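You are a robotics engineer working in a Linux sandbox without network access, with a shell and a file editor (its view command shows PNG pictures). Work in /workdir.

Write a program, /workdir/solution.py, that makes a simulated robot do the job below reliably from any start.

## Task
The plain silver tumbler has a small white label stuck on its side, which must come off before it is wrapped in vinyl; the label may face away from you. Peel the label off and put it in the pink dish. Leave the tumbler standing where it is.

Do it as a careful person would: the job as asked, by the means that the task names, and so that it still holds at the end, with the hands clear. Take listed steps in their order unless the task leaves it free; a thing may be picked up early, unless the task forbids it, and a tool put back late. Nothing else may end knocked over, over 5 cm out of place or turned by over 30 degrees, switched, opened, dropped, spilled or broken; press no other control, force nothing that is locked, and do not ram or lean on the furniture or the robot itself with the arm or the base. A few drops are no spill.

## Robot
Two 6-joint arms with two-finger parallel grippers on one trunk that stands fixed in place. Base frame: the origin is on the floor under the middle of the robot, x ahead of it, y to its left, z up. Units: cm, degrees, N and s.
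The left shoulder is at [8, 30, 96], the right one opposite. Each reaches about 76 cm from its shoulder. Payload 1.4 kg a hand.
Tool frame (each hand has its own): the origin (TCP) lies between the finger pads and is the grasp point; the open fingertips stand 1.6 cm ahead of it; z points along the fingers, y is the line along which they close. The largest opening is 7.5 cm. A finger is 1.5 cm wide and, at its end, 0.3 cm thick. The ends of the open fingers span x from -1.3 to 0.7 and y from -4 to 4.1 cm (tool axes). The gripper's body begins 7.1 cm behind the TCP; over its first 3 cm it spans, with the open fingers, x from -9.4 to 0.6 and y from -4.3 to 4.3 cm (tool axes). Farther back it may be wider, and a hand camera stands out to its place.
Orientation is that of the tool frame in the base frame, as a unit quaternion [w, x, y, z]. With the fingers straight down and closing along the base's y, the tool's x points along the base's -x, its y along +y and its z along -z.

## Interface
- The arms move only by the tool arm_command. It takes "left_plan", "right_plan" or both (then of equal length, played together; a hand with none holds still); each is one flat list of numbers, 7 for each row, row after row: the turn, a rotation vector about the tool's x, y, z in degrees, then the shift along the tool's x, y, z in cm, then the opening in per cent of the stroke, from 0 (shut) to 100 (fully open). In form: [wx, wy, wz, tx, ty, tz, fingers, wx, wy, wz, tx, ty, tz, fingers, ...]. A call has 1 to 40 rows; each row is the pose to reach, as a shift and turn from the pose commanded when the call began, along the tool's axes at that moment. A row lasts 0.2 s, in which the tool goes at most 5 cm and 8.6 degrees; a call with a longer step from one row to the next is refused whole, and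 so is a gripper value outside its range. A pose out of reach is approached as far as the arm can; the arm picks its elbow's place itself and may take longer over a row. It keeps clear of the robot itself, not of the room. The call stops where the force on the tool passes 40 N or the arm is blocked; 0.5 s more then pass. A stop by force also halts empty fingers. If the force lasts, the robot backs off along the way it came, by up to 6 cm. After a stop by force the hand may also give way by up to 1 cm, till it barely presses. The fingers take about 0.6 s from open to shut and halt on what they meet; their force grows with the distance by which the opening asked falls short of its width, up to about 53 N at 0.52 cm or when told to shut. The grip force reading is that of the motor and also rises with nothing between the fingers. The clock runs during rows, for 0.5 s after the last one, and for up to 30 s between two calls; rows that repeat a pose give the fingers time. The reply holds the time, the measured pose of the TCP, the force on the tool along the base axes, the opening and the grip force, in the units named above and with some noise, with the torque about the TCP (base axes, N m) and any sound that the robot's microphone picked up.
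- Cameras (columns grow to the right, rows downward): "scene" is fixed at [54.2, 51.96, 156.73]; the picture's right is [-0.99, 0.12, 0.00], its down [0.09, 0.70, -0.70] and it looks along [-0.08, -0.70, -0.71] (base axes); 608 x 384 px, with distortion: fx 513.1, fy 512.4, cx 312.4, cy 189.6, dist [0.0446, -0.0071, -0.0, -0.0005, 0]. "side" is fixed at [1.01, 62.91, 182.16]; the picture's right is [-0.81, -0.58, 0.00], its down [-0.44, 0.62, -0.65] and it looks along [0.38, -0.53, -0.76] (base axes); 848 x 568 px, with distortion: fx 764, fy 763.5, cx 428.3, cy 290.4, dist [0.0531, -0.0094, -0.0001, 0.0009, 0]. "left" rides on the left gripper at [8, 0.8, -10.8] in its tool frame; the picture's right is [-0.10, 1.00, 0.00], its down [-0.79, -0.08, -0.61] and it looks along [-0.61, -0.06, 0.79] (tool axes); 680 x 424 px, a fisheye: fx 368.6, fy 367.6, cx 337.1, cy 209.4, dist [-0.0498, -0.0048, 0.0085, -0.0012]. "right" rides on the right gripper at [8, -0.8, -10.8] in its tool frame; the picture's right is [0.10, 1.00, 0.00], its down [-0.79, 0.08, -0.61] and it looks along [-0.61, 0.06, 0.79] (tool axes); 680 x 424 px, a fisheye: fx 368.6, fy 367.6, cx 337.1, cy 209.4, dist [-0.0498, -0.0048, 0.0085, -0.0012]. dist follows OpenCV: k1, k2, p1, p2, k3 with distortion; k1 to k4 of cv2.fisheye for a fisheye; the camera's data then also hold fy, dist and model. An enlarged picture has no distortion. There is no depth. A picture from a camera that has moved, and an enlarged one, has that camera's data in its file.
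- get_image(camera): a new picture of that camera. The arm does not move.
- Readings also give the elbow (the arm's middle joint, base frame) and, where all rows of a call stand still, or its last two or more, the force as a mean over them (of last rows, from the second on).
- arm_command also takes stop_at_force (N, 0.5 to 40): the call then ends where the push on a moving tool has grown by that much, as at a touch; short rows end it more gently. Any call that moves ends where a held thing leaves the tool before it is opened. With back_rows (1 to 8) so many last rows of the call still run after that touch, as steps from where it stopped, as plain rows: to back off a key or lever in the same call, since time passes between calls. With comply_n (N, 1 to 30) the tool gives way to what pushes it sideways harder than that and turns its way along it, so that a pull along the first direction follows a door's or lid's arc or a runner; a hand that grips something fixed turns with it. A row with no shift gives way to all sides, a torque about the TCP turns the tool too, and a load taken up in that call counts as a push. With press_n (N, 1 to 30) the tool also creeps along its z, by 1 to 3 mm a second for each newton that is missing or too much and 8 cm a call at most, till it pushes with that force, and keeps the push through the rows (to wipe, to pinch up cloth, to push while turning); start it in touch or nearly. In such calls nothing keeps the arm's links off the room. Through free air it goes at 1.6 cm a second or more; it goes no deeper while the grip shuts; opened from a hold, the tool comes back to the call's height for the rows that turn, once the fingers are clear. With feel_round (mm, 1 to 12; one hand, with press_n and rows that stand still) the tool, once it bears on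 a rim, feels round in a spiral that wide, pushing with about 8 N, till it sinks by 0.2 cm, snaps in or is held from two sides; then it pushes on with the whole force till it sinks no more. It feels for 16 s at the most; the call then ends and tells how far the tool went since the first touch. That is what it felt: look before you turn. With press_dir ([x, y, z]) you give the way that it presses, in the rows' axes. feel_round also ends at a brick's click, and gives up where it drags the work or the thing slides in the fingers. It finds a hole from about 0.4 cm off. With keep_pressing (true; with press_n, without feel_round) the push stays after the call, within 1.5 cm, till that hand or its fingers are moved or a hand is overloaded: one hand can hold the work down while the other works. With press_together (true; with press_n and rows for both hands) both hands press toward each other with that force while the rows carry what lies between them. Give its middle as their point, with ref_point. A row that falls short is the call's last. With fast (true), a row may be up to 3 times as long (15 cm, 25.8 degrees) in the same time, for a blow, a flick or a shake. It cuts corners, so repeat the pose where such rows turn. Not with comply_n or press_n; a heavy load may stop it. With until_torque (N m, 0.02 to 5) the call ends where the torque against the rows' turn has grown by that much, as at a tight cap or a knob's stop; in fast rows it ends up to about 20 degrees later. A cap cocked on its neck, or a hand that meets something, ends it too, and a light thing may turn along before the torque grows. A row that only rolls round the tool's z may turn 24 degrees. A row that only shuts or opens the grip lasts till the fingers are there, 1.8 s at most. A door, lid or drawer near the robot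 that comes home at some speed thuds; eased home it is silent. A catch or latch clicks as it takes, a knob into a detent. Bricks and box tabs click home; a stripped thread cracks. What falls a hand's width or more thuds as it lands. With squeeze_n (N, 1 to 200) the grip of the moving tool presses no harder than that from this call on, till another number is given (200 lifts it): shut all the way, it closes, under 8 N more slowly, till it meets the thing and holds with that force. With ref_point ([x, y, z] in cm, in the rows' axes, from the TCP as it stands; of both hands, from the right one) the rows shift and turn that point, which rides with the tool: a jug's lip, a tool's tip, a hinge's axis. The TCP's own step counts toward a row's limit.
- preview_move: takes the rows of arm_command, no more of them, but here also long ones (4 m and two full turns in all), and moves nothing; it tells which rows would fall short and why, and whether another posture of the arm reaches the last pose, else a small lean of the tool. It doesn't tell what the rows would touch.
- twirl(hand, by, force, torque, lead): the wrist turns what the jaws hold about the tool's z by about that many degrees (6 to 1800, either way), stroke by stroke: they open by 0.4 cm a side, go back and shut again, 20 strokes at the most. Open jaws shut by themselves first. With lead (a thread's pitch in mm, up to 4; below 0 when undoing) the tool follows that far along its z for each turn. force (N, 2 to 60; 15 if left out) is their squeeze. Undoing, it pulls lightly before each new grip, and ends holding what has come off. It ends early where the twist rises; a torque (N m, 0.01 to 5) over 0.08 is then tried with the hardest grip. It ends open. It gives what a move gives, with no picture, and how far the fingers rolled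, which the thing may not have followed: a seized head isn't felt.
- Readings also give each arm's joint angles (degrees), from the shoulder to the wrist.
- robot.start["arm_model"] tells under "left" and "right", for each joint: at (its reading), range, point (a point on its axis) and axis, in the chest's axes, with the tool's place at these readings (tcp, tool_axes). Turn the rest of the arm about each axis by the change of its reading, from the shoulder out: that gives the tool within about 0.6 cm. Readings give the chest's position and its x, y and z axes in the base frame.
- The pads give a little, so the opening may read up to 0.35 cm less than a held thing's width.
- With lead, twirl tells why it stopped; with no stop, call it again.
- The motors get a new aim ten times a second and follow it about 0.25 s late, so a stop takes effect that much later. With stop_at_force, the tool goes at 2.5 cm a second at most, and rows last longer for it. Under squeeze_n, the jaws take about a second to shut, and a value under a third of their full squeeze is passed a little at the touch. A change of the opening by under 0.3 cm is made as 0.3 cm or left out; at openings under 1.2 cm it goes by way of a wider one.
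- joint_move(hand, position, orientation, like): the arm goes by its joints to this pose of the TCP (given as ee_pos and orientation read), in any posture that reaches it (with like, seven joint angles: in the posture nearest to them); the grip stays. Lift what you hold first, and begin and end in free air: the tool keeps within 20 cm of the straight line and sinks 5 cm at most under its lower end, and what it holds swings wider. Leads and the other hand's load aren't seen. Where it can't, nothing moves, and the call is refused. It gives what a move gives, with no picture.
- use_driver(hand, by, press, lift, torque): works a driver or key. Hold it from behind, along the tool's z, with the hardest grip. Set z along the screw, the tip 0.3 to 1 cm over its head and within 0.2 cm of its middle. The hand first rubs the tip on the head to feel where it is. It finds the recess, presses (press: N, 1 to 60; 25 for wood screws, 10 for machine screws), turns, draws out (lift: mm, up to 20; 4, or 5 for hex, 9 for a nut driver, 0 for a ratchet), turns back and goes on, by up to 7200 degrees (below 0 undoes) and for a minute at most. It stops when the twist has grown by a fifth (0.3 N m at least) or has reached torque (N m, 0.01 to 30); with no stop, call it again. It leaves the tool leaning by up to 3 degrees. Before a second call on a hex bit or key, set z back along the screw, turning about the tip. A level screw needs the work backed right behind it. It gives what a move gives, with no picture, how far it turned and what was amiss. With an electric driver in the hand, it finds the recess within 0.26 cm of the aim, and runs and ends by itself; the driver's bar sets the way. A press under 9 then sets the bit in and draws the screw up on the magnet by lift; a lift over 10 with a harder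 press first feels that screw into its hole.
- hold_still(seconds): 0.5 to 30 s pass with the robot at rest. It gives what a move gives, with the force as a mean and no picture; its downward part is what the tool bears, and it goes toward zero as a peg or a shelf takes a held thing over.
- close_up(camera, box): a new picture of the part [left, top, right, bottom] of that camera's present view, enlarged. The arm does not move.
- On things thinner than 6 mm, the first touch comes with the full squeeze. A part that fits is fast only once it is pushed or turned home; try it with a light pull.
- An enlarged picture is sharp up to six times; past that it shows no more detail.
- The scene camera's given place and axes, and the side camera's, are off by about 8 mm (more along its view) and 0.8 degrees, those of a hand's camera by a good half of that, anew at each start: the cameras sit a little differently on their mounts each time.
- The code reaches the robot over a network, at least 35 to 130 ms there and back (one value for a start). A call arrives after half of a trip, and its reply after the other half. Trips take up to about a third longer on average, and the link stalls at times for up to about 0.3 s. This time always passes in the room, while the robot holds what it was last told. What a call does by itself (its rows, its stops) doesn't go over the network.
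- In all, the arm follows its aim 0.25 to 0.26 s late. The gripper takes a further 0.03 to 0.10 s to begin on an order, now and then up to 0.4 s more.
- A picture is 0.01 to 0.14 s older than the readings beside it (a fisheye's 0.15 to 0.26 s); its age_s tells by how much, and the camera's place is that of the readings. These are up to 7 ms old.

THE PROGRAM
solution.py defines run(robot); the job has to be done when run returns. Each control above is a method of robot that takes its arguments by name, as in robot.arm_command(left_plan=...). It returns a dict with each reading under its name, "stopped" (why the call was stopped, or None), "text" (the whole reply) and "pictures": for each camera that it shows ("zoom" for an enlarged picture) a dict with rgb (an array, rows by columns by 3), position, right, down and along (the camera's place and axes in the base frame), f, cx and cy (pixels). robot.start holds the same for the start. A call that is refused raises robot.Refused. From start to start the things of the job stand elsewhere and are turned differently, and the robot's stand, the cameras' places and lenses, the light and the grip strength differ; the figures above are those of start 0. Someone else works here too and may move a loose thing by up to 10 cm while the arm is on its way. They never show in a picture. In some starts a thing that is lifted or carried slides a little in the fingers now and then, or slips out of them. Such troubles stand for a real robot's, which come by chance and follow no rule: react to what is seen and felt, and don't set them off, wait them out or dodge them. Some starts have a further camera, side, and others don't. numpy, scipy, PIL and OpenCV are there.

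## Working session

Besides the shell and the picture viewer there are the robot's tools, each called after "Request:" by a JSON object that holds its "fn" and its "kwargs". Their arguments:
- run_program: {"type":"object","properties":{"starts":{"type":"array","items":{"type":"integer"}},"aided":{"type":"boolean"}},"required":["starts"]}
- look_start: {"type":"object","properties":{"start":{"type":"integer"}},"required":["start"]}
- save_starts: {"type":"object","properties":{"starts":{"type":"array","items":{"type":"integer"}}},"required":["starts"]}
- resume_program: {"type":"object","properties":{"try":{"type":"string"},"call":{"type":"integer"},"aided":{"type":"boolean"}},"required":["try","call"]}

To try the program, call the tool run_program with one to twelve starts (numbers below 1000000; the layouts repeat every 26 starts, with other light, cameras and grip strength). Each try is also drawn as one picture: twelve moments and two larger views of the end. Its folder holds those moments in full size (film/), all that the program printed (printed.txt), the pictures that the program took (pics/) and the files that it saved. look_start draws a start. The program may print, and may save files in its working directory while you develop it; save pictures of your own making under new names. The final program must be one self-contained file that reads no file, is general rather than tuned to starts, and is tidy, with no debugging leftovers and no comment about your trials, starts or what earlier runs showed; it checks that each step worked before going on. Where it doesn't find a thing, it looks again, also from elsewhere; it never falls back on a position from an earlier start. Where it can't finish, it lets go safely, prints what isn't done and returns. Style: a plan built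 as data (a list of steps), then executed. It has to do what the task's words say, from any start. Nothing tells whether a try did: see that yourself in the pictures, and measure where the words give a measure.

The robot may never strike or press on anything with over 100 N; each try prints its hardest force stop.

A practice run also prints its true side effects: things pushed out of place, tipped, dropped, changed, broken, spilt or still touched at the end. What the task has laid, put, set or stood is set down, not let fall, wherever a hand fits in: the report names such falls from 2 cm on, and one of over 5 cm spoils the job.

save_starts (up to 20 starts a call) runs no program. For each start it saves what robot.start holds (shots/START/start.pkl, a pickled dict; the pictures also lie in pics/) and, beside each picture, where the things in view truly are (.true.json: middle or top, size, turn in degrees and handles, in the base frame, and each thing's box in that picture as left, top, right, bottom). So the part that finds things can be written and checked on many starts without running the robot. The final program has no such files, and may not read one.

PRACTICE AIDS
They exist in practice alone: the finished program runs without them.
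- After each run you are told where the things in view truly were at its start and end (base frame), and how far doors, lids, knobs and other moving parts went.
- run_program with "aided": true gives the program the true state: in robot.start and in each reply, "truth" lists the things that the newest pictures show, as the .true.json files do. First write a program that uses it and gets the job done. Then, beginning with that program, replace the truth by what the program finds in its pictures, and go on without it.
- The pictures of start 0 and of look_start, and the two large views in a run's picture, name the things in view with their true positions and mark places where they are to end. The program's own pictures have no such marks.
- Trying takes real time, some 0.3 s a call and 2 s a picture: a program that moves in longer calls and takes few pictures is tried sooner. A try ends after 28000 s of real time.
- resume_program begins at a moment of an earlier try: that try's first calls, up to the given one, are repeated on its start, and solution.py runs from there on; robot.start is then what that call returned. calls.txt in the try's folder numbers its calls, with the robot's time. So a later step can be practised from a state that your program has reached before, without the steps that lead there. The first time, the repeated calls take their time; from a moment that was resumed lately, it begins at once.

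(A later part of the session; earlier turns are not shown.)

```bash
cd /workdir && ls dev && wc -l dev/p1.py dev/p2.py dev/p3.py dev/p4.py && cat dev/mk.sh && cat dev/p4.py
```

```text
base.py
dbg.py
e1.py
e2.py
e3.py
full.py
ink.npy
ink2.npy
jt.py
jt2.py
lay.py
ld.py
lg.py
mk.sh
mock.py
mont.py
p1.py
p1_c.py
p2.py
p3.py
p3_b.py
p3_c.py
p4.py
p4_b.py
p4_c.py
p4_old.py
reach.py
sm.py
sz.py
t1.py
t10.py
t11.py
t12.py
t13.py
t14.py
t15.py
t16.py
t17.py
t18.py
t19.py
t2.py
t20.py
t21.py
t22.py
t23.py
t24.py
t25.py
t26.py
t27.py
t28.py
t3.py
t4.py
t5.py
t6.py
t7.py
t8.py
t9.py
x1.py
x2.py
x3.py
x4.py
x5.py
  210 dev/p1.py
  270 dev/p2.py
  246 dev/p3.py
  420 dev/p4.py
 1146 total
#!/bin/sh
cd /workdir; cat dev/p1.py dev/p2.py dev/p3.py dev/p4.py > dev/full.py
cat dev/full.py "$@" > solution.py; python3 -m py_compile solution.py && wc -l solution.py

# --------------------------------------------------------------------- the job

def label_on(foot, yaw):
    """The pose of a label on the tumbler's wall, for a hand that comes heading yaw."""
    return Pose(foot + LABEL_HEIGHT * UP - TUMBLER_RADIUS * level(yaw), aimed(yaw))


def pinch_pose(label, depth, lean):
    """The tool's pose with its tips at a depth beyond the label's face, aimed at the tumbler's axis."""
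    tilt, swing = lean
    axis = Pose(label.to_base([0, 0, TUMBLER_RADIUS]), label.axes @ turn(swing, 0, 0))
    return tool_pose(axis.to_base([0, 0, depth - TUMBLER_RADIUS]), axis.axes @ turn(0, tilt, 0))


class Release(NamedTuple):
    """How the hand is turned in the dish, and over which spots it comes in and lets go."""
    yaw: float
    pitch: float
    roll: float
    entry: np.ndarray
    spot: np.ndarray


class Job:
    """What is known of the things, and the steps that the plan is made of."""

    def __init__(self, robot):
        self.robot = robot
        self.arms = [Arm(robot, side) for side in ("right", "left")]
        self.cameras = [name for name in ("scene", "side") if name in robot.start["pictures"]]
        self.tumbler = self.tumbler_from_afar = self.label = None
        self.dish = self.relief = self.white_before = self.release = None
        self.attempt = 0                # how often the present step was begun before

    # -- getting about

    def room(self, pose):
        """How near the arm comes to the tumbler, the dish or the table at a pose."""
        points = arm_points(self.arm.reach, pose, self.arm.opening)
        gaps = [points[:, 2].min() - TABLE_Z]
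        if self.tumbler is not None:
            gaps.append(gap_to_cylinder(points, self.tumbler, TUMBLER_RADIUS, TUMBLER_HEIGHT))
        if self.dish is not None:
            gaps.append(gap_to_cylinder(points, self.dish.at, DISH_RADIUS, DISH_HEIGHT))
        return min(gaps)

    def travel(self, goal, speed=FAST):
        """Go to a pose, directly or by way of poses nearer to the robot, clear of the things."""
        arm, reach = self.arm, self.arm.reach
        wanted = min(5.0, self.room(arm.command), self.room(goal)) - 0.5
        for (back, lift), ends in itertools.product(DETOURS, ([arm.command], [goal], [arm.command, goal])):
            ways = [pose.shifted(lift * UP - back * level(arm.outward(pose.at))) for pose in ends if back or lift]
            stops = [arm.command, *ways, goal]
            passed = (pose for ends in zip(stops, stops[1:]) for pose in reach.sweep(*ends, np.linspace(0, 1, 12)))
            if all(reach.spare(reach.nearest(pose)) > 0 for pose in stops[1:]) and all(
                    self.room(pose) > wanted for pose in passed):
                return arm.move(*stops[1:], speed=speed, sweep=True)
        raise Failed("no clear way for the arm")

    def get_clear(self):
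        """Take the fingers off the tumbler or out of the dish."""
        arm = self.arm
        if self.tumbler is None or arm.command is arm.home:
            return
        if arm.opening < PINCH_OPENING and not arm.holds_label():
            arm.grip(PINCH_OPENING)
        tip = arm.pose.to_base(TIP)
        if tip[2] < TABLE_Z + 11:
            arm.glide(arm.pose.shifted(6 * UP))
        elif gap_to_cylinder(tip[None], self.tumbler, TUMBLER_RADIUS, TUMBLER_HEIGHT) < 4:
            arm.move(arm.command.shifted(-8 * arm.command.axes[:, 2]), speed=SLOW)

    def park(self):
        """Bring the hand over the place where it started, unless it never left."""
        if self.arm.command is not self.arm.home:
            self.travel(self.arm.rest)

    def use(self, arm):
        """Go on with this arm."""
        if arm is not self.arm:
            self.park()
            self.arm = arm
        if arm.camera_error is None:
            arm.calibrate()

    # -- seeing

    def fixed_views(self):
        return [View(self.robot.get_image(camera=name)["pictures"][name]) for name in self.cameras]

    def all_views(self):
        """Views of the table from the fixed cameras and, raised out of their way, from the hands."""
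        views = []
        for arm in sorted(self.arms, key=lambda other: other is not self.arm):
            turned = aimed(-np.sign(arm.home.at[1]) * 30, *((HOVER[0], 90) if arm.holds_label() else (60, 0)))
            lookout = Pose(arm.rest.at + 5 * UP + (15 * turned[:, 2] if arm.holds_label() else 0), turned)
            if arm is self.arm and arm.command is not arm.home:
                self.travel(lookout, speed=CARRY)
            else:
                arm.move(arm.rest, lookout)
            views.append(arm.look())
        return views + self.fixed_views()

    def locate_dish(self, views):
        score, foot = find_dish(views)
        if score < 0.25:
            raise Failed("no pink dish in sight")
        self.dish = Pose(foot, np.eye(3))

    def see_dish(self):
        """Measure the dish with the hand's camera."""
        view = self.arm.look()
        dish = fit_dish(view, Pose(find_dish([view])[1], np.eye(3)), self.arm.hidden(), 15)
        if dish is None:
            raise Failed("the hand does not see the dish")
        self.dish = dish
        return view

    def follow_dish(self):
        """Measure the dish's place afresh from close by, near where it was."""
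        view, hidden = self.arm.look(), self.arm.hidden()
        dish = fit_dish(view, self.dish, hidden, 0.1)
        if dish is not None and np.linalg.norm(dish.at - self.dish.at) < 3:
            self.dish = dish
        elif not shows_dish(view, self.dish, hidden):
            raise Failed("the dish is not where it was")

    def look_into_dish(self):
        """Bring the camera steeply over the dish, measure it and take an enlarged view."""
        arm, hidden = self.arm, self.arm.hidden()
        around = self.dish.at + (DISH_RADIUS + 2) * level(np.arange(0, 360, 15.0)) + DISH_HEIGHT * UP

        def merit(pose):
            seen = arm.lens.shows(pose.to_own(around)) & (arm.lens.sample(hidden, pose.to_own(around)) == 0)
            steep = unit(pose.to_base(arm.lens.pose.at) - self.dish.at)[2]
            return min(arm.reach.spare(pose), self.room(pose) - 5, 1) + seen.mean() + 3 * min(steep, 0.87)

        outward = arm.outward(self.dish.at)
        turns = itertools.product(outward + np.array([0, -20, 20]), (60, 45, 30), (0, -90, 90))
        poses = [tool_pose(self.dish.at + up * UP - back * level(outward) - aside * axes[:, 0], axes)
                 for axes in itertools.starmap(aimed, turns)
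                 for up, back, aside in itertools.product((16, 20), (0, 4, 8, 12), (0, -4))]
        self.travel(max(poses, key=merit))
        self.see_dish()
        return arm.look(self.dish.to_base(2 * UP), DISH_RADIUS + 1.5)

    def see_label(self, span):
        """Measure the label afresh, near where it was."""
        label = find_label(self.arm.look(self.label.at, span + 1.5), [self.label], span)
        if label is None:
            raise Failed("the label is not where it was")
        self.label = label
        self.tumbler = label.to_base([LABEL_HEIGHT, 0, TUMBLER_RADIUS])

    def spot_label(self, arm, yaw):
        """Look at the tumbler with a hand that heads yaw; tell whether it has found the label."""
        facing = label_on(self.tumbler, yaw)
        vantage = Pose(facing.to_base([-5, 0, -22]), facing.axes @ turn(0, 35, 0))
        if arm.reach.spare(vantage) < 0.5:
            return False
        self.use(arm)
        arm.opening = STROKE
        self.travel(vantage)
        guesses = [label_on(self.tumbler, yaw + swing) for swing in (0, -25, 25, -50, 50)]
        label = find_label(arm.look(facing.at, 10), guesses, 8)
        if label is None:
            self.tumbler = self.tumbler_from_afar = find_tumbler(self.fixed_views())
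            return False
        self.label = label
        self.see_label(2)
        return True

    def misfit(self, lean):
        """How far the fingertips stand from the label's middle, and how far they have yet to swing."""
        wanted, pose = pinch_pose(self.label, 0, lean), self.arm.pose
        return wanted.to_own(pose.to_base(TIP)) - TIP, turn_vector(pose.axes.T @ wanted.axes)[0]

    def check_grip(self):
        if not self.arm.holds_label():
            raise Lost(f"the fingers hold no label (opening {self.arm.width} cm)")

    # -- choosing the arm and its poses

    def merit(self, arm):
        """How well an arm reaches both the label and the dish."""
        outward = arm.outward(self.dish.at)
        over_dish, in_dish = (arm.reach.spare(tool_pose(self.dish.at + height * UP, aimed(outward, pitch, 90)))
                              for height, pitch in ((10, HOVER[0]), (2, 30)))
        at_label = arm.reach.spare(tool_pose(self.label.at, self.label.axes))
        return min(2.5 * (at_label + 1.5), over_dish + 5, in_dish)

    def best_lean(self):
        """The least tilt and swing of the fingers that leave the arm some reach at the label."""
        def spare(lean):
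            return self.arm.reach.spare(pinch_pose(self.label, PINCH_PRESS, lean).shifted(-DESCENT_LAG * UP))

        swing = PINCH_SWINGS[min(self.attempt, len(PINCH_SWINGS) - 1)]
        leans = [(tilt, 0) for tilt in PINCH_TILTS]
        leans += [(PINCH_TILTS[-1], part * swing) for part in (-0.5, 0.5, -1, 1)]
        if max(map(spare, leans)) < -4:
            raise Failed("the label is out of reach")
        return next((lean for lean in leans if spare(lean) > 1.2), max(leans, key=spare))

    def over_dish(self, release, pitch, up=0.0, back=0.0):
        """The lowest pose with this pitch on the way to a release, or one so far above and behind it."""
        axes = aimed(release.yaw, pitch, release.roll)
        part = np.interp(pitch, (ENTRY[0], release.pitch), (0, 1))
        spot = release.entry + part * (release.spot - release.entry)
        height = self.relief.lowest(axes, spot[None], RELEASE_OPENING if part == 1 else LABEL_WIDTH)[0] + up
        return tool_pose(self.dish.to_base(spot + height * UP - back * level(release.yaw)), self.dish.axes @ axes)

    def hover(self, release):
        """A pose before the dish from which the camera, straight beside the fingers, sees all of it."""
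        pitch, up, back = HOVER
        return self.over_dish(release._replace(roll=np.copysign(90, release.roll)), pitch, up + self.attempt, back)

    def allows(self, pose):
        """Whether the arm reaches a pose, clear of the tumbler."""
        reach = self.arm.reach
        return reach.spare(pose) > 0.6 and gap_to_cylinder(
            arm_points(reach, pose, RELEASE_OPENING), self.tumbler, TUMBLER_RADIUS, TUMBLER_HEIGHT) > 3

    def plan_release(self):
        """Choose the spots and the hand's turn that let the label go nearest to the dish's floor."""
        spots = grid(*[np.linspace(-2.8, 2.8, 9)] * 2).reshape(-1, 3)
        spots = spots[np.linalg.norm(spots, axis=1) < 3.0]
        off_middle = 0.04 * np.sum(spots ** 2, 1)
        outward = self.arm.outward(self.dish.at)
        options = []
        for swing, roll in itertools.product(np.arange(-60, 61, 15.0), (-90, -75, 75, 90)):
            yaw = outward + swing
            entry_costs = self.relief.lowest(aimed(yaw, ENTRY[0], roll), spots, LABEL_WIDTH) + off_middle
            entry = spots[np.argmin(entry_costs)]
            way_in = Release(yaw, 90, roll, entry, entry)
            stages = self.hover(way_in), self.over_dish(way_in, *APPROACH), self.over_dish(way_in, *ENTRY)
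            if not all(map(self.allows, stages)):
                continue
            change = np.linalg.norm(turn_vector(self.arm.command.axes.T @ aimed(yaw, 0, roll)))
            for pitch in RELEASE_PITCHES:
                at_entry = self.over_dish(way_in, pitch)
                spares = self.arm.reach.spare(at_entry) - (spots - entry) @ level(outward)
                if spares.max() < 0:
                    continue
                heights = self.relief.lowest(aimed(yaw, pitch, roll), spots, RELEASE_OPENING)
                costs = (np.maximum(heights, LOW_ENOUGH) + off_middle + entry_costs.min()
                         + 0.25 * np.maximum(AMPLE_SPARE - spares, 0) + 0.003 * (abs(swing) + 2 * pitch + change))
                options += [(cost, way_in._replace(pitch=pitch, spot=spot))
                            for cost, spot, height in zip(costs, spots, heights) if height < HIGHEST_RELEASE]
        for _, release in sorted(options, key=lambda option: option[0]):
            if self.allows(self.over_dish(release, release.pitch, -DESCENT_LAG)):
                self.release = release
                return
        raise Failed("the dish is out of reach")

    # -- the steps

    def survey(self):
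        views = self.all_views() if self.attempt else self.fixed_views()
        self.tumbler = self.tumbler_from_afar = find_tumbler(views)
        self.label = label_on(self.tumbler, 0.0)
        self.locate_dish(views)

    def inspect_dish(self):
        self.use(max(self.arms, key=self.merit))
        view = self.look_into_dish()
        self.relief = Relief(find_scraps(view, self.dish))
        self.white_before = white_area(view, self.dish)

    def look_for_label(self):
        first = heading(self.label.axes[:, 2])
        for swing in VANTAGES:
            self.label = label_on(self.tumbler, first + swing)
            if self.spot_label(self.arm if abs(swing) < 30 else max(self.arms, key=self.merit), first + swing):
                break
        else:
            raise Failed("no label in sight")
        best, yaw = max(self.arms, key=self.merit), heading(self.label.axes[:, 2])
        if self.merit(best) > self.merit(self.arm) + 3 and self.merit(self.arm) < 0:
            if not any(self.spot_label(best, yaw + swing) for swing in VANTAGES[:3]):
                raise Failed("the other hand does not see the label")
        self.plan_release()

    def close_in(self):
        arm = self.arm
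        arm.opening = PINCH_OPENING
        self.travel(pinch_pose(self.label, -10, self.best_lean()))
        self.see_label(3)
        lean = self.best_lean()
        arm.steer(pinch_pose(self.label, -5.5, lean), speed=5)
        self.see_label(1.5)
        for depth in PINCH_DEPTHS:
            _, swing = self.misfit(lean)
            axes = arm.pose.axes @ turn(swing if depth < -1 else 0, 0, 0)
            arm.steer(tool_pose(pinch_pose(self.label, depth, lean).to_base(TIP), axes),
                      speed=SLOW if depth < 0 else SLOW / 2, short_way=-self.label.axes[:, 2])
            self.see_label(1)
        off, swing = self.misfit(lean)
        if abs(off[0]) > 0.7 or abs(off[1]) > 0.3 or off[2] < 0.2 or abs(swing) > 2:
            raise Failed(f"the fingertips are {off.round(1)} cm and {swing:.1f} degrees off the label")

    def pinch(self):
        self.arm.grip(0.0, squeeze_n=PINCH_FORCE)
        self.check_grip()

    def peel(self):
        arm = self.arm
        away = -self.label.axes[:, 2]
        arm.move(arm.command.shifted(3 * away), speed=1.2)
        arm.move(arm.command.shifted(6 * away), speed=SLOW)
        self.check_grip()

    def carry(self):
        if self.attempt:
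            self.locate_dish(self.all_views())
        for _ in range(3):
            expected = self.dish.at
            self.plan_release()
            self.travel(self.hover(self.release), speed=CARRY)
            self.check_grip()
            self.see_dish()
            if np.linalg.norm(self.dish.at - expected) < 2.5:
                return
        raise Failed("the dish keeps moving")

    def set_down(self):
        arm, release = self.arm, self.release
        arm.glide(self.over_dish(release, *APPROACH))
        self.follow_dish()
        arm.glide(self.over_dish(release, *ENTRY))
        for pitch in np.linspace(ENTRY[0], release.pitch, 4)[1:]:
            arm.glide(self.over_dish(release, pitch, 0.4))
            self.follow_dish()
        arm.glide(self.over_dish(release, release.pitch))
        self.check_grip()
        arm.grip(RELEASE_OPENING)
        arm.glide(arm.pose.shifted(4 * UP))

    def check_dish(self):
        if self.attempt:
            self.locate_dish(self.all_views())
        view = self.look_into_dish()
        if white_area(view, self.dish) < self.white_before + 0.7 and not shows_print(view, self.dish):
            raise Failed("the label is not seen in the dish")

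    def check_tumbler(self):
        seen = find_tumbler(self.all_views() if self.attempt else self.fixed_views())
        if all(np.linalg.norm((seen - place)[:2]) > 4 for place in (self.tumbler, self.tumbler_from_afar)):
            raise Failed("the tumbler is not seen standing in its place")

    def let_go(self):
        """Lay a label that is still held on the table, and take the hand away."""
        arm = self.arm
        if arm.holds_label():
            above_table = np.r_[self.tumbler[:2], self.dish.at[2] + LOW_ENOUGH]
            spots = [above_table - 16 * level(yaw) for yaw in range(-90, 91, 15)]
            poses = [tool_pose(spot, aimed(arm.outward(spot), 45, roll)) for spot in spots for roll in (-90, 90)]
            low = max(poses, key=lambda pose: min(arm.reach.spare(pose), self.room(pose.shifted(UP)), 3))
            self.travel(low.shifted(8 * UP), speed=CARRY)
            arm.glide(low)
            arm.grip(RELEASE_OPENING)
            self.get_clear()
        self.park()


class Step(NamedTuple):
    name: str
    action: Callable
    tries: int                  # how often it may fail before the job is given up
    if_failed: Callable         # the action of the step to go on from
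    if_lost: Callable = None    # the same where the label has left the fingers


PLAN = [
    Step("find the tumbler and the dish", Job.survey, 3, Job.survey),
    Step("look into the dish", Job.inspect_dish, 3, Job.survey),
    Step("find the label", Job.look_for_label, 2, Job.survey),
    Step("set the fingertips beside the label", Job.close_in, 5, Job.look_for_label),
    Step("pinch the label", Job.pinch, 4, Job.look_for_label),
    Step("peel it off", Job.peel, 4, Job.peel, Job.look_for_label),
    Step("carry it to the dish", Job.carry, 4, Job.carry, Job.check_dish),
    Step("set it down in the dish", Job.set_down, 4, Job.carry, Job.check_dish),
    Step("see that it lies in the dish", Job.check_dish, 2, Job.check_dish),
    Step("take the hand away", Job.park, 2, Job.park),
    Step("see that the tumbler stands", Job.check_tumbler, 2, Job.check_tumbler),
]


def trouble_in(action, job):
    """Do an action; return what went wrong in it, or None."""
    try:
        action(job)
    except (Failed, job.robot.Refused) as trouble:
        print(f"  trouble: {trouble}")
        return trouble


def run(robot):
    job = Job(robot)
    begun, failed = Counter(), Counter()
    index = 0
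    while index < len(PLAN):
        step = PLAN[index]
        print(step.name)
        job.attempt = begun[step]
        begun[step] += 1
        trouble = trouble_in(step.action, job)
        if trouble is None:
            index += 1
            continue
        failed[step] += 1
        trouble_in(Job.get_clear, job)
        if failed[step] == step.tries:
            trouble_in(Job.let_go, job)
            print("Not done:", "; ".join(step.name for step in PLAN[index:]))
            return
        resume = step.if_lost if isinstance(trouble, Lost) and step.if_lost else step.if_failed
        index = [step.action for step in PLAN].index(resume)
    print("Done: the label lies in the pink dish and the tumbler stands where it was.")
```

```bash
cd /workdir && cat dev/p1.py dev/p2.py
```

```text
"""Peel the label off the silver tumbler and lay it in the pink dish.

The label is flat and the wall is round, so its long edges stand a little proud.
One hand sets its fingertips on the wall on either side of it, pinches it lightly
by those edges, draws it off and sets it down in the dish. The fixed cameras give
rough places; everything near a thing is steered by the hand's own camera.

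Units: cm, degrees, N.
"""
import itertools
from collections import Counter
from typing import Callable, NamedTuple

import cv2
import numpy as np
from scipy import ndimage
from scipy.optimize import least_squares
from scipy.spatial.transform import Rotation

# ------------------------------------------------------------------ the things

TABLE_Z = 80.0
TUMBLER_RADIUS, TUMBLER_HEIGHT = 3.7, 20.5
DISH_RADIUS, DISH_FOOT_RADIUS, DISH_HEIGHT, DISH_FLOOR = 5.4, 3.6, 3.0, 0.4
SCRAP_HEIGHT = 1.4
LABEL_WIDTH, LABEL_LENGTH = 1.6, 3.0
LABEL_HEIGHT = 15.0                     # of its middle above the table; only a first guess

# The label's print in cells of 0.5 mm, as tenths of ink, by the first row of each line.
PRINT_CELLS_PER_CM = 20
PRINT_LINES = {9: """
.......12221........1221........
......58999961....16999971......
.....6999999981...799999981.....
....29993138994..4997226995.....
....5995...4995..7992..1998.....
....1221...4996.1998....7991....
...........7994.1997....6992....
..........6998..2997....6993....
........169992..2997....6993....
.......179982...2997....6993....
......189971....1997....6992....
.....189961......998....7991....
.....7996........7991..1998.....
....49982111111..4996115995.....
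....79999999998...799999981.....
....89999999998...17999972......
....22222222222.....2442........
""", 37: """
........12321......111.1111.....
......279999951...5999999992....
.....3999879997...5999999992....
....19993..17994...11115997.....
....4997....3998......29981.....
....6995....19991....18993......
....7994.....9991....7994.......
....6994....19991...5996........
....5995....1999...49971........
....29981...5996..29981.........
.....79973259992..8997444443....
.....1799999993..19999999997....
.......3688751...16777777775....
"""}

# -------------------------------------------------------- the hand (tool axes)

STROKE = 7.5
TIP = np.array([0.1, 0.0, 1.6])         # middle between the ends of the fingers
TIP_CORNER = np.array([0.5, 0.0, 1.6])  # the same for the corners that the camera sees
TIP_THICKNESS = 0.3
UP = np.array([0.0, 0.0, 1.0])

# ------------------------------------------------------------------ the motions

ROWS_PER_CALL, ROW_SECONDS = 40, 0.2
FAST, CARRY, SLOW, TURN_SPEED = 13.0, 8.0, 3.0, 25.0    # mean speeds, per second
LEAST_SPARE, AMPLE_SPARE = 0.25, 3.3    # of reach; a nearly straight arm follows its command badly
DESCENT_LAG = 0.8                       # how far the command lies below a sinking hand
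JOINT_PLAY = np.array([0.2, 0.85, 0.45, 0.5, 0.3, 0.3])     # how far each joint trails its command
REST_LIFT = 12.0                        # of a resting hand above where it starts
CALIBRATION_TURNS = ((0, 70), (10, 62), (-10, 66), (20, 70), (0, 55), (-20, 75))     # yaw, pitch
DETOURS = ((0, 0), (0, 4), (6, 0), (6, 6), (12, 4), (18, 8))    # toward the robot, up
VANTAGES = (0, 15, -15, 45, -45, 75, -75)                       # round the tumbler

PINCH_OPENING, PINCH_FORCE = 3.0, 3.0
PINCH_PRESS = 0.55                      # how far the fingertips go beyond the label's face
PINCH_DEPTHS = (-3.8, -2.3, -0.9, PINCH_PRESS)
PINCH_TILTS = (4, 0, -5)                # of the fingers; the later ones gain reach
PINCH_SWINGS = (1.8, 2.2, 2.8, 3.5)     # by attempt; these gain more, but a finger may miss its edge

# The pinch is shallow, so the fingers stay level until the label is low over the dish.
# A stage is their pitch, and how far they are above and behind their lowest pose at that pitch.
HOVER, APPROACH, ENTRY = (-3.0, 5.5, 3.0), (3.0, 2.2, 1.0), (7.0, 0.0, 0.0)
RELEASE_OPENING = 2.2
RELEASE_PITCHES = range(15, 61, 3)
LOW_ENOUGH, HIGHEST_RELEASE = 1.9, 5.4  # of the fingertips above the dish's foot


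class Failed(Exception):
    """A step did not bring what it should."""


class Lost(Failed):
    """The label is not in the fingers."""


# -------------------------------------------------------------------- geometry

def unit(v):
    return v / np.linalg.norm(v, axis=-1, keepdims=True)


def turn(*vector):
    """The rotation matrix of a rotation vector."""
    return Rotation.from_rotvec(vector, degrees=True).as_matrix()


def turn_vector(matrix):
    return Rotation.from_matrix(matrix).as_rotvec(degrees=True)


def heading(v):
    return np.degrees(np.arctan2(v[1], v[0]))


def level(yaw):
    """The horizontal unit vector with this heading."""
    return np.stack([np.cos(np.radians(yaw)), np.sin(np.radians(yaw)), 0 * yaw], -1)


def aimed(yaw, pitch=0.0, roll=0.0):
    """Tool axes with the fingers heading yaw and pitched down; unrolled, the camera is below."""
    return turn(0, 0, yaw) @ turn(0, 90 + pitch, 0) @ turn(0, 0, roll)


class Pose(NamedTuple):
    at: np.ndarray
    axes: np.ndarray

    def to_base(self, points):
        return self.at + np.asarray(points) @ self.axes.T

    def to_own(self, points):
        return (np.asarray(points) - self.at) @ self.axes

    def shifted(self, by):
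        return Pose(self.at + by, self.axes)


def tool_pose(tip, axes):
    """The pose of the tool that has its fingertips at tip."""
    return Pose(tip - axes @ TIP, axes)


def grid(xs, ys):
    """Points of the plane z = 0; x grows along the rows and y along the columns."""
    x, y = np.meshgrid(xs, ys, indexing="ij")
    return np.stack([x, y, np.zeros_like(x)], -1)


class View:
    """A picture with its camera; offset corrects the camera's given place."""

    def __init__(self, picture, offset=0.0):
        self.rgb = np.asarray(picture["rgb"], np.float32)
        self.grey = self.rgb.mean(2)
        axes = np.column_stack([picture["right"], picture["down"], picture["along"]])
        self.pose = Pose(np.asarray(picture["position"]) + offset, axes)
        self.focal = np.array([picture["f"], picture.get("fy", picture["f"])])
        self.centre = np.array([picture["cx"], picture["cy"]])
        self.size = np.array(self.grey.shape[::-1])
        self.fisheye = picture.get("model") == "fisheye"
        self.dist = list(picture.get("dist", [0, 0]))[:4 if self.fisheye else 2]

    def _stretch(self, r):
        return 1 + sum(k * r ** (2 * i + 2) for i, k in enumerate(self.dist))

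    def project(self, points):
        own = self.pose.to_own(points)
        off = np.linalg.norm(own[..., :2], axis=-1, keepdims=True) + 1e-9
        angle = np.minimum(np.arctan2(off, own[..., 2:]), 1.35 if self.fisheye else 1.0)
        r = angle if self.fisheye else np.tan(angle)
        return self.centre + self.focal * own[..., :2] / off * r * self._stretch(r)

    def rays(self, pixels):
        flat = (np.asarray(pixels) - self.centre) / self.focal
        seen = r = np.linalg.norm(flat, axis=-1, keepdims=True) + 1e-9
        for _ in range(6):
            r = seen / self._stretch(r)
        angle = r if self.fisheye else np.arctan(r)
        return np.concatenate([flat / seen * np.sin(angle), np.cos(angle)], -1) @ self.pose.axes.T

    def shows(self, points, margin=0):
        pixels = self.project(points)
        return np.all((pixels >= margin) & (pixels <= self.size - 1 - margin), axis=-1)

    def sample(self, image, points):
        """The values of an image of this view where the points lie."""
        pixels = self.project(points)
        return ndimage.map_coordinates(image, [pixels[..., 1], pixels[..., 0]], order=1, mode="nearest")

    def pixels_per_cm(self, point):
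        return self.focal[0] / np.linalg.norm(point - self.pose.at)

    def box(self, point, radius):
        """The square of the picture that shows a ball."""
        half = min(radius * self.pixels_per_cm(point), self.size.min() / 2 - 1)
        u, v = np.clip(self.project(point), half, self.size - 1 - half)
        return [int(u - half), int(v - half), int(u + half), int(v + half)]


# ---------------------------------------------------------------------- vision

def blur(image, sigma):
    return cv2.GaussianBlur(image, (0, 0), sigma)


def disc(diameter):
    size = 2 * int(diameter / 2) + 1
    return cv2.getStructuringElement(cv2.MORPH_ELLIPSE, (size, size))


def best_place(places, scores):
    return places[np.unravel_index(np.argmax(scores), scores.shape)]


def table_places(step):
    """The part of the table top that the arms may reach."""
    return grid(np.arange(42, 92, step), np.arange(-45, 45, step)) + TABLE_Z * UP


def tumbler_scores(view, feet):
    """How well the outline of a plain, open, upright tumbler fits the view at each place."""
    light = blur(np.log(view.grey + 8), 0.9)
    slopes = [cv2.Sobel(light, cv2.CV_32F, *order) / 8 for order in ((1, 0), (0, 1))]
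    chroma = np.log(blur(view.rgb, 1.0) + 8)
    chroma -= chroma.mean(2, keepdims=True)
    colourful = np.linalg.norm(chroma - np.median(chroma, axis=(0, 1)), axis=2)

    def edge(points, tangent):
        along = unit(view.project(points + 0.1 * tangent) - view.project(points))
        du, dv = (view.sample(slope, points) for slope in slopes)
        across = np.abs(du * along[..., 1] - dv * along[..., 0])
        lengthwise = np.abs(du * along[..., 0] + dv * along[..., 1])
        return np.clip((across - 1.5 * lengthwise) / 0.04, 0, 1) * view.shows(points)

    top = feet + TUMBLER_HEIGHT * UP
    toward = unit((view.pose.at - feet) * [1, 1, 0])
    aside = np.cross(UP, toward)
    angles, heights = np.arange(0, 360, 18.0), np.linspace(2, TUMBLER_HEIGHT - 2, 8)
    rim = np.mean([edge(top + (TUMBLER_RADIUS - 0.3) * level(a), level(a + 90)) for a in angles], 0)
    flanks = [np.mean([edge(feet + side * TUMBLER_RADIUS * aside + h * UP, UP) for h in heights], 0)
              for side in (-1, 1)]
    wall = [feet + TUMBLER_RADIUS * toward + h * UP for h in heights]
    outside = np.median([view.sample(light, p) for p in wall[4:]], 0)
    inside = np.mean([view.sample(light, top + 1.8 * level(a)) for a in angles[::4]], 0)
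    tint = np.mean([view.sample(colourful, p) for p in wall], 0)
    return (rim + 0.5 * sum(flanks) + np.clip(outside - inside, -0.5, 0.5) * view.shows(top)
            - np.clip(4 * (tint - 0.12), 0, 1))


def find_tumbler(views):
    """The likeliest place of the tumbler's foot."""
    feet = table_places(0.4)
    maps = [blur(ndimage.maximum_filter(tumbler_scores(view, feet), 9), 2.0) for view in views]
    return best_place(feet, np.mean(maps, 0))


def pinkness(view):
    """About 1 on the dish and about 0 on grey things, wood and strong reds."""
    red, green, blue = np.log(blur(view.rgb, 0.8) + 6).transpose(2, 0, 1)
    warm, cool = red - green, blue - green
    greyish = (view.grey > np.percentile(view.grey, 50)) & (warm - cool < 0.25) & (warm < 0.25)
    if greyish.any():
        warm, cool = warm - np.median(warm[greyish]), cool - np.median(cool[greyish])
    return np.clip(np.minimum(warm / 0.2, (warm + 2 * cool) / 0.35), 0, 1) * (warm < 0.85)


def find_dish(views):
    """The score and the rough place of the dish's foot, from whole views of the table."""
    step = 0.5
    feet = table_places(step)
    offsets = np.linalg.norm(grid(*[np.arange(-9, 9.1, step)] * 2), axis=-1)
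    inner, outer = offsets < DISH_RADIUS, (offsets > DISH_RADIUS + 1) & (offsets < 9)
    kernel = (inner / inner.sum() - 1.5 * outer / outer.sum()).astype(np.float32)
    middle = feet + (DISH_HEIGHT - 0.5) * UP
    maps = [cv2.filter2D(view.sample(pinkness(view), middle) * view.shows(middle), -1, kernel)
            for view in views]
    weights = [np.clip(scores.max(), 0.01, 1) ** 4 for scores in maps]
    foot = best_place(feet, np.average(maps, 0, weights))
    near = np.linalg.norm(feet - foot, axis=-1) < 3
    return max(scores[near].max() for scores in maps), foot


def fit_dish(view, guess, hidden, tilt):
    """The pose of the dish's foot from its outline in a near view, within a tilt of the guess; or None."""
    pink = cv2.morphologyEx(((pinkness(view) > 0.5) & (hidden == 0)).astype(np.uint8), cv2.MORPH_OPEN, disc(5))
    outlines = cv2.findContours(pink, cv2.RETR_EXTERNAL, cv2.CHAIN_APPROX_NONE)[0]
    middle = guess.to_base(DISH_HEIGHT * UP)
    reach = DISH_RADIUS * view.pixels_per_cm(middle)
    outlines = [o for o in outlines if cv2.contourArea(o) > 0.3 * reach ** 2
                and cv2.pointPolygonTest(o, view.project(middle).tolist(), True) > -reach]
    if not outlines:
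        return None
    pixels = np.concatenate(outlines)[:, 0]
    hull = cv2.convexHull(pixels)
    free = np.array([cv2.pointPolygonTest(hull, pixel, True) < 2.5 for pixel in pixels.tolist()])
    free &= cv2.dilate(hidden, disc(7))[pixels[:, 1], pixels[:, 0]] == 0
    free &= np.all((pixels > 3) & (pixels < view.size - 4), 1)
    if free.sum() < 1.5 * reach:
        return None
    ahead = unit(middle - view.pose.at)
    aside = unit(np.cross(ahead, UP + 0.01))
    eye = Pose(view.pose.at, np.column_stack([aside, np.cross(ahead, aside), ahead]))
    ring = level(np.arange(0, 360, 5.0))
    shape = np.concatenate([DISH_FOOT_RADIUS * ring, DISH_RADIUS * ring + DISH_HEIGHT * UP])

    def flat(points):
        own = eye.to_own(points)
        return own[:, :2] / own[:, 2:] * np.linalg.norm(middle - eye.at)

    seen = flat(eye.at + view.rays(pixels[free][::2]))

    def posed(x):
        return Pose(guess.at + x[:3], turn(x[3], x[4], 0) @ guess.axes)

    def misses(x):
        corners = flat(posed(x).to_base(shape))
        corners = corners[cv2.convexHull(corners.astype(np.float32), returnPoints=False)[:, 0]]
        normals = unit((np.roll(corners, -1, 0) - corners) @ [[0, -1], [1, 0]])
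        return np.r_[np.max(seen @ normals.T - np.sum(corners * normals, 1), 1), x[:3] / 30, x[3:] / 15]

    x, most = np.zeros(5), np.array([50, 50, 50, tilt, tilt])
    for tolerance in (2.0, 0.4, 0.08):
        x = least_squares(misses, x, bounds=(-most, most), loss="cauchy", f_scale=tolerance,
                          x_scale=[1, 1, 1, 4, 4]).x
    fitting = np.abs(misses(x)[:-5]) < 0.2
    if 2 * fitting.sum() < 1.5 * reach or fitting.mean() < 0.65 or abs(x[2]) > 5:
        return None
    return posed(x)


def shows_dish(view, dish, hidden):
    """Whether the view is pink where the dish's wall should be."""
    wall = dish.to_base((DISH_RADIUS - 1) * level(np.arange(0, 360, 10.0)) + (DISH_HEIGHT - 0.7) * UP)
    wall = wall[view.shows(wall) & (view.sample(hidden, wall) == 0)]
    return np.sum(view.sample(pinkness(view), wall) > 0.5) > 0.6 * len(wall)


def white_area(view, dish):
    """How much of the dish's opening is filled by patches as pale as paper; broad glare is none."""
    step = 0.1
    opening = grid(*[np.arange(-DISH_RADIUS, DISH_RADIUS, step)] * 2)
    within = np.linalg.norm(opening, axis=-1) < DISH_RADIUS - 0.4
    points = dish.to_base(opening + DISH_HEIGHT * UP)
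    red, green = (view.sample(np.log(blur(view.rgb[..., c], 1.5) + 6), points) for c in (0, 1))
    pale = (green - red - np.median((green - red)[within])) * within
    narrow = cv2.morphologyEx(pale, cv2.MORPH_TOPHAT, disc(2.3 / step)) > 0.15
    bright = green > np.median(green[within]) - 0.25
    return np.sum((pale > 0.18) & narrow & bright) * step ** 2


def find_scraps(view, dish):
    """Points of the dish's floor (in its own axes) that something other than the dish covers."""
    floor = grid(*[np.arange(-DISH_FOOT_RADIUS, DISH_FOOT_RADIUS, 0.1)] * 2) + DISH_FLOOR * UP
    points = dish.to_base(floor + 0.4 * SCRAP_HEIGHT * UP)
    colour = np.stack([view.sample(np.log(view.rgb[..., c] + 6), points) for c in range(3)], -1)
    within = np.linalg.norm(floor[..., :2], axis=-1) < DISH_FOOT_RADIUS - 0.5
    colour -= np.median(colour[within], 0)
    odd = np.linalg.norm(colour - 0.7 * colour.mean(-1, keepdims=True), axis=-1) > 0.15
    odd = cv2.morphologyEx((odd & within).astype(np.uint8), cv2.MORPH_CLOSE, disc(5))
    odd = cv2.morphologyEx(odd, cv2.MORPH_OPEN, disc(3))
    return floor[::2, ::2][odd[::2, ::2] > 0]


def print_image():
    """The label's ink, upright. In the label's axes x runs down it and z into the wall."""
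    image = np.zeros((round(LABEL_LENGTH * PRINT_CELLS_PER_CM), round(LABEL_WIDTH * PRINT_CELLS_PER_CM)),
                     np.float32)
    for first, art in PRINT_LINES.items():
        for row, cells in enumerate(art.split(), first):
            image[row] = [int(cell) / 9 for cell in cells.replace(".", "0")]
    return image


PRINT = print_image()


def label_cells(rows, columns, cells_per_cm):
    """The middles of a patch of cells about the label's middle, in the order of its picture."""
    return grid((np.arange(rows) - (rows - 1) / 2) / cells_per_cm,
                ((columns - 1) / 2 - np.arange(columns)) / cells_per_cm)


def ink_of(view, near):
    """How much darker than its ground each thin stroke is."""
    scale = view.pixels_per_cm(near)
    grey = blur(view.grey.astype(np.float64), max(0.5, 0.02 * scale))
    return 1 - grey / (cv2.morphologyEx(grey, cv2.MORPH_CLOSE, disc(0.28 * scale + 2)) + 1)


def search_label(view, ink, guesses, span):
    """The pose, in the plane of one of the guesses, where the print matches best."""
    cells_per_cm = 12
    size = int(2 * span * cells_per_cm)
    cells = label_cells(size + int(LABEL_LENGTH * cells_per_cm), size + int(LABEL_WIDTH * cells_per_cm),
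                        cells_per_cm)
    model = blur(cv2.resize(PRINT, (19, 36), interpolation=cv2.INTER_AREA), 0.8)
    best = (-1.0, None)
    for guess in guesses:
        points = guess.to_base(cells)
        patch = blur(view.sample(ink, points) * view.shows(points), 0.8).astype(np.float32)
        patch[::7, ::5] += 0.1          # keeps blank ground from matching by chance
        _, score, _, (column, row) = cv2.minMaxLoc(cv2.matchTemplate(patch, model, cv2.TM_CCOEFF_NORMED))
        if score > best[0]:
            best = (score, Pose(points[row:row + 36, column:column + 19].mean((0, 1)), guess.axes))
    return best[1]


def refine_label(view, ink, guess):
    """The label's pose near a guess, and how well its print matches there (1 at best)."""
    cells = label_cells(*PRINT.shape, PRINT_CELLS_PER_CM)

    def standard(image, sigma):
        image = blur(image.astype(np.float64), sigma)[3:-3, 1:-1].ravel()
        return (image - image.mean()) / (np.linalg.norm(image - image.mean()) + 1e-6)

    def posed(x):
        return Pose(guess.to_base(x[:3]), guess.axes @ turn(*x[3:]))

    def misses(x, sigma):
        seen = view.sample(ink, posed(x).to_base(cells))
        return np.r_[standard(seen, sigma) - standard(PRINT, sigma), x[3:] / 500]

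    x = np.zeros(6)
    for sigma in (2.5, 0.8):
        x = least_squares(misses, x, args=(sigma,), x_scale=[0.1, 0.1, 0.5, 3, 3, 3], max_nfev=25).x
    return 1 - np.sum(misses(x, 0.8)[:-3] ** 2) / 2, posed(x)


def find_label(view, guesses, span):
    """The label's pose within span of one of the guesses, or None."""
    ink = ink_of(view, guesses[0].at)
    guesses = [Pose(view.pose.at + depth * (guess.at - view.pose.at), guess.axes)
               for depth in (0.85, 1.0, 1.15) for guess in guesses]
    match, pose = refine_label(view, ink, search_label(view, ink, guesses, span))
    return pose if match > 0.8 else None


def shows_print(view, dish):
    """Whether the label lies in the dish with its print up."""
    lying = [Pose(dish.to_base(UP), dish.axes @ aimed(yaw, 90)) for yaw in range(0, 360, 15)]
    label = find_label(view, lying, DISH_FOOT_RADIUS + 0.5)
    return label is not None and np.linalg.norm(dish.to_own(label.at)[:2]) < DISH_RADIUS


def camera_error(view, tool, opening):
    """How far the hand's camera sits from its given place (tool axes), by the open fingertips."""
    step = 0.02
    corner = tool.to_base(TIP_CORNER)
    across = tool.axes[:, 1]
    ahead = unit(np.cross(across, corner - view.pose.at))
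    ahead *= np.sign(ahead @ tool.axes[:, 2])
    plane = Pose(corner, np.column_stack([-ahead, across, np.cross(across, ahead)]))
    tips = []
    for side in (-1, 1):
        cells = grid(np.arange(-2.1, 2.6, step), side * opening / 2 + np.arange(-2.1, 2.1, step))
        patch = blur(view.sample(view.grey, plane.to_base(cells)), 1.0)
        finger, ground = np.percentile(patch[-20:], 10), np.percentile(patch, 75)
        blobs, _ = ndimage.label(patch < (finger + ground) / 2)
        blob = blobs == np.bincount(blobs[-1][blobs[-1] > 0], minlength=1).argmax()
        if ground < 1.6 * finger or blob[0].any():
            return None
        end = cells[blob][cells[blob][:, 0] < cells[blob][:, 0].min() + 0.12]
        tips.append(end.mean(0) - [0.07, 0, 0])
    scale = (tips[1][1] - tips[0][1]) / (opening + TIP_THICKNESS)
    sight = (plane.to_base(np.mean(tips, 0)) - view.pose.at) / scale
    error = tool.axes.T @ (corner - sight - view.pose.at)
    return error if np.linalg.norm(error) < 3 and abs(tips[0][0] - tips[1][0]) < 0.25 else None
```

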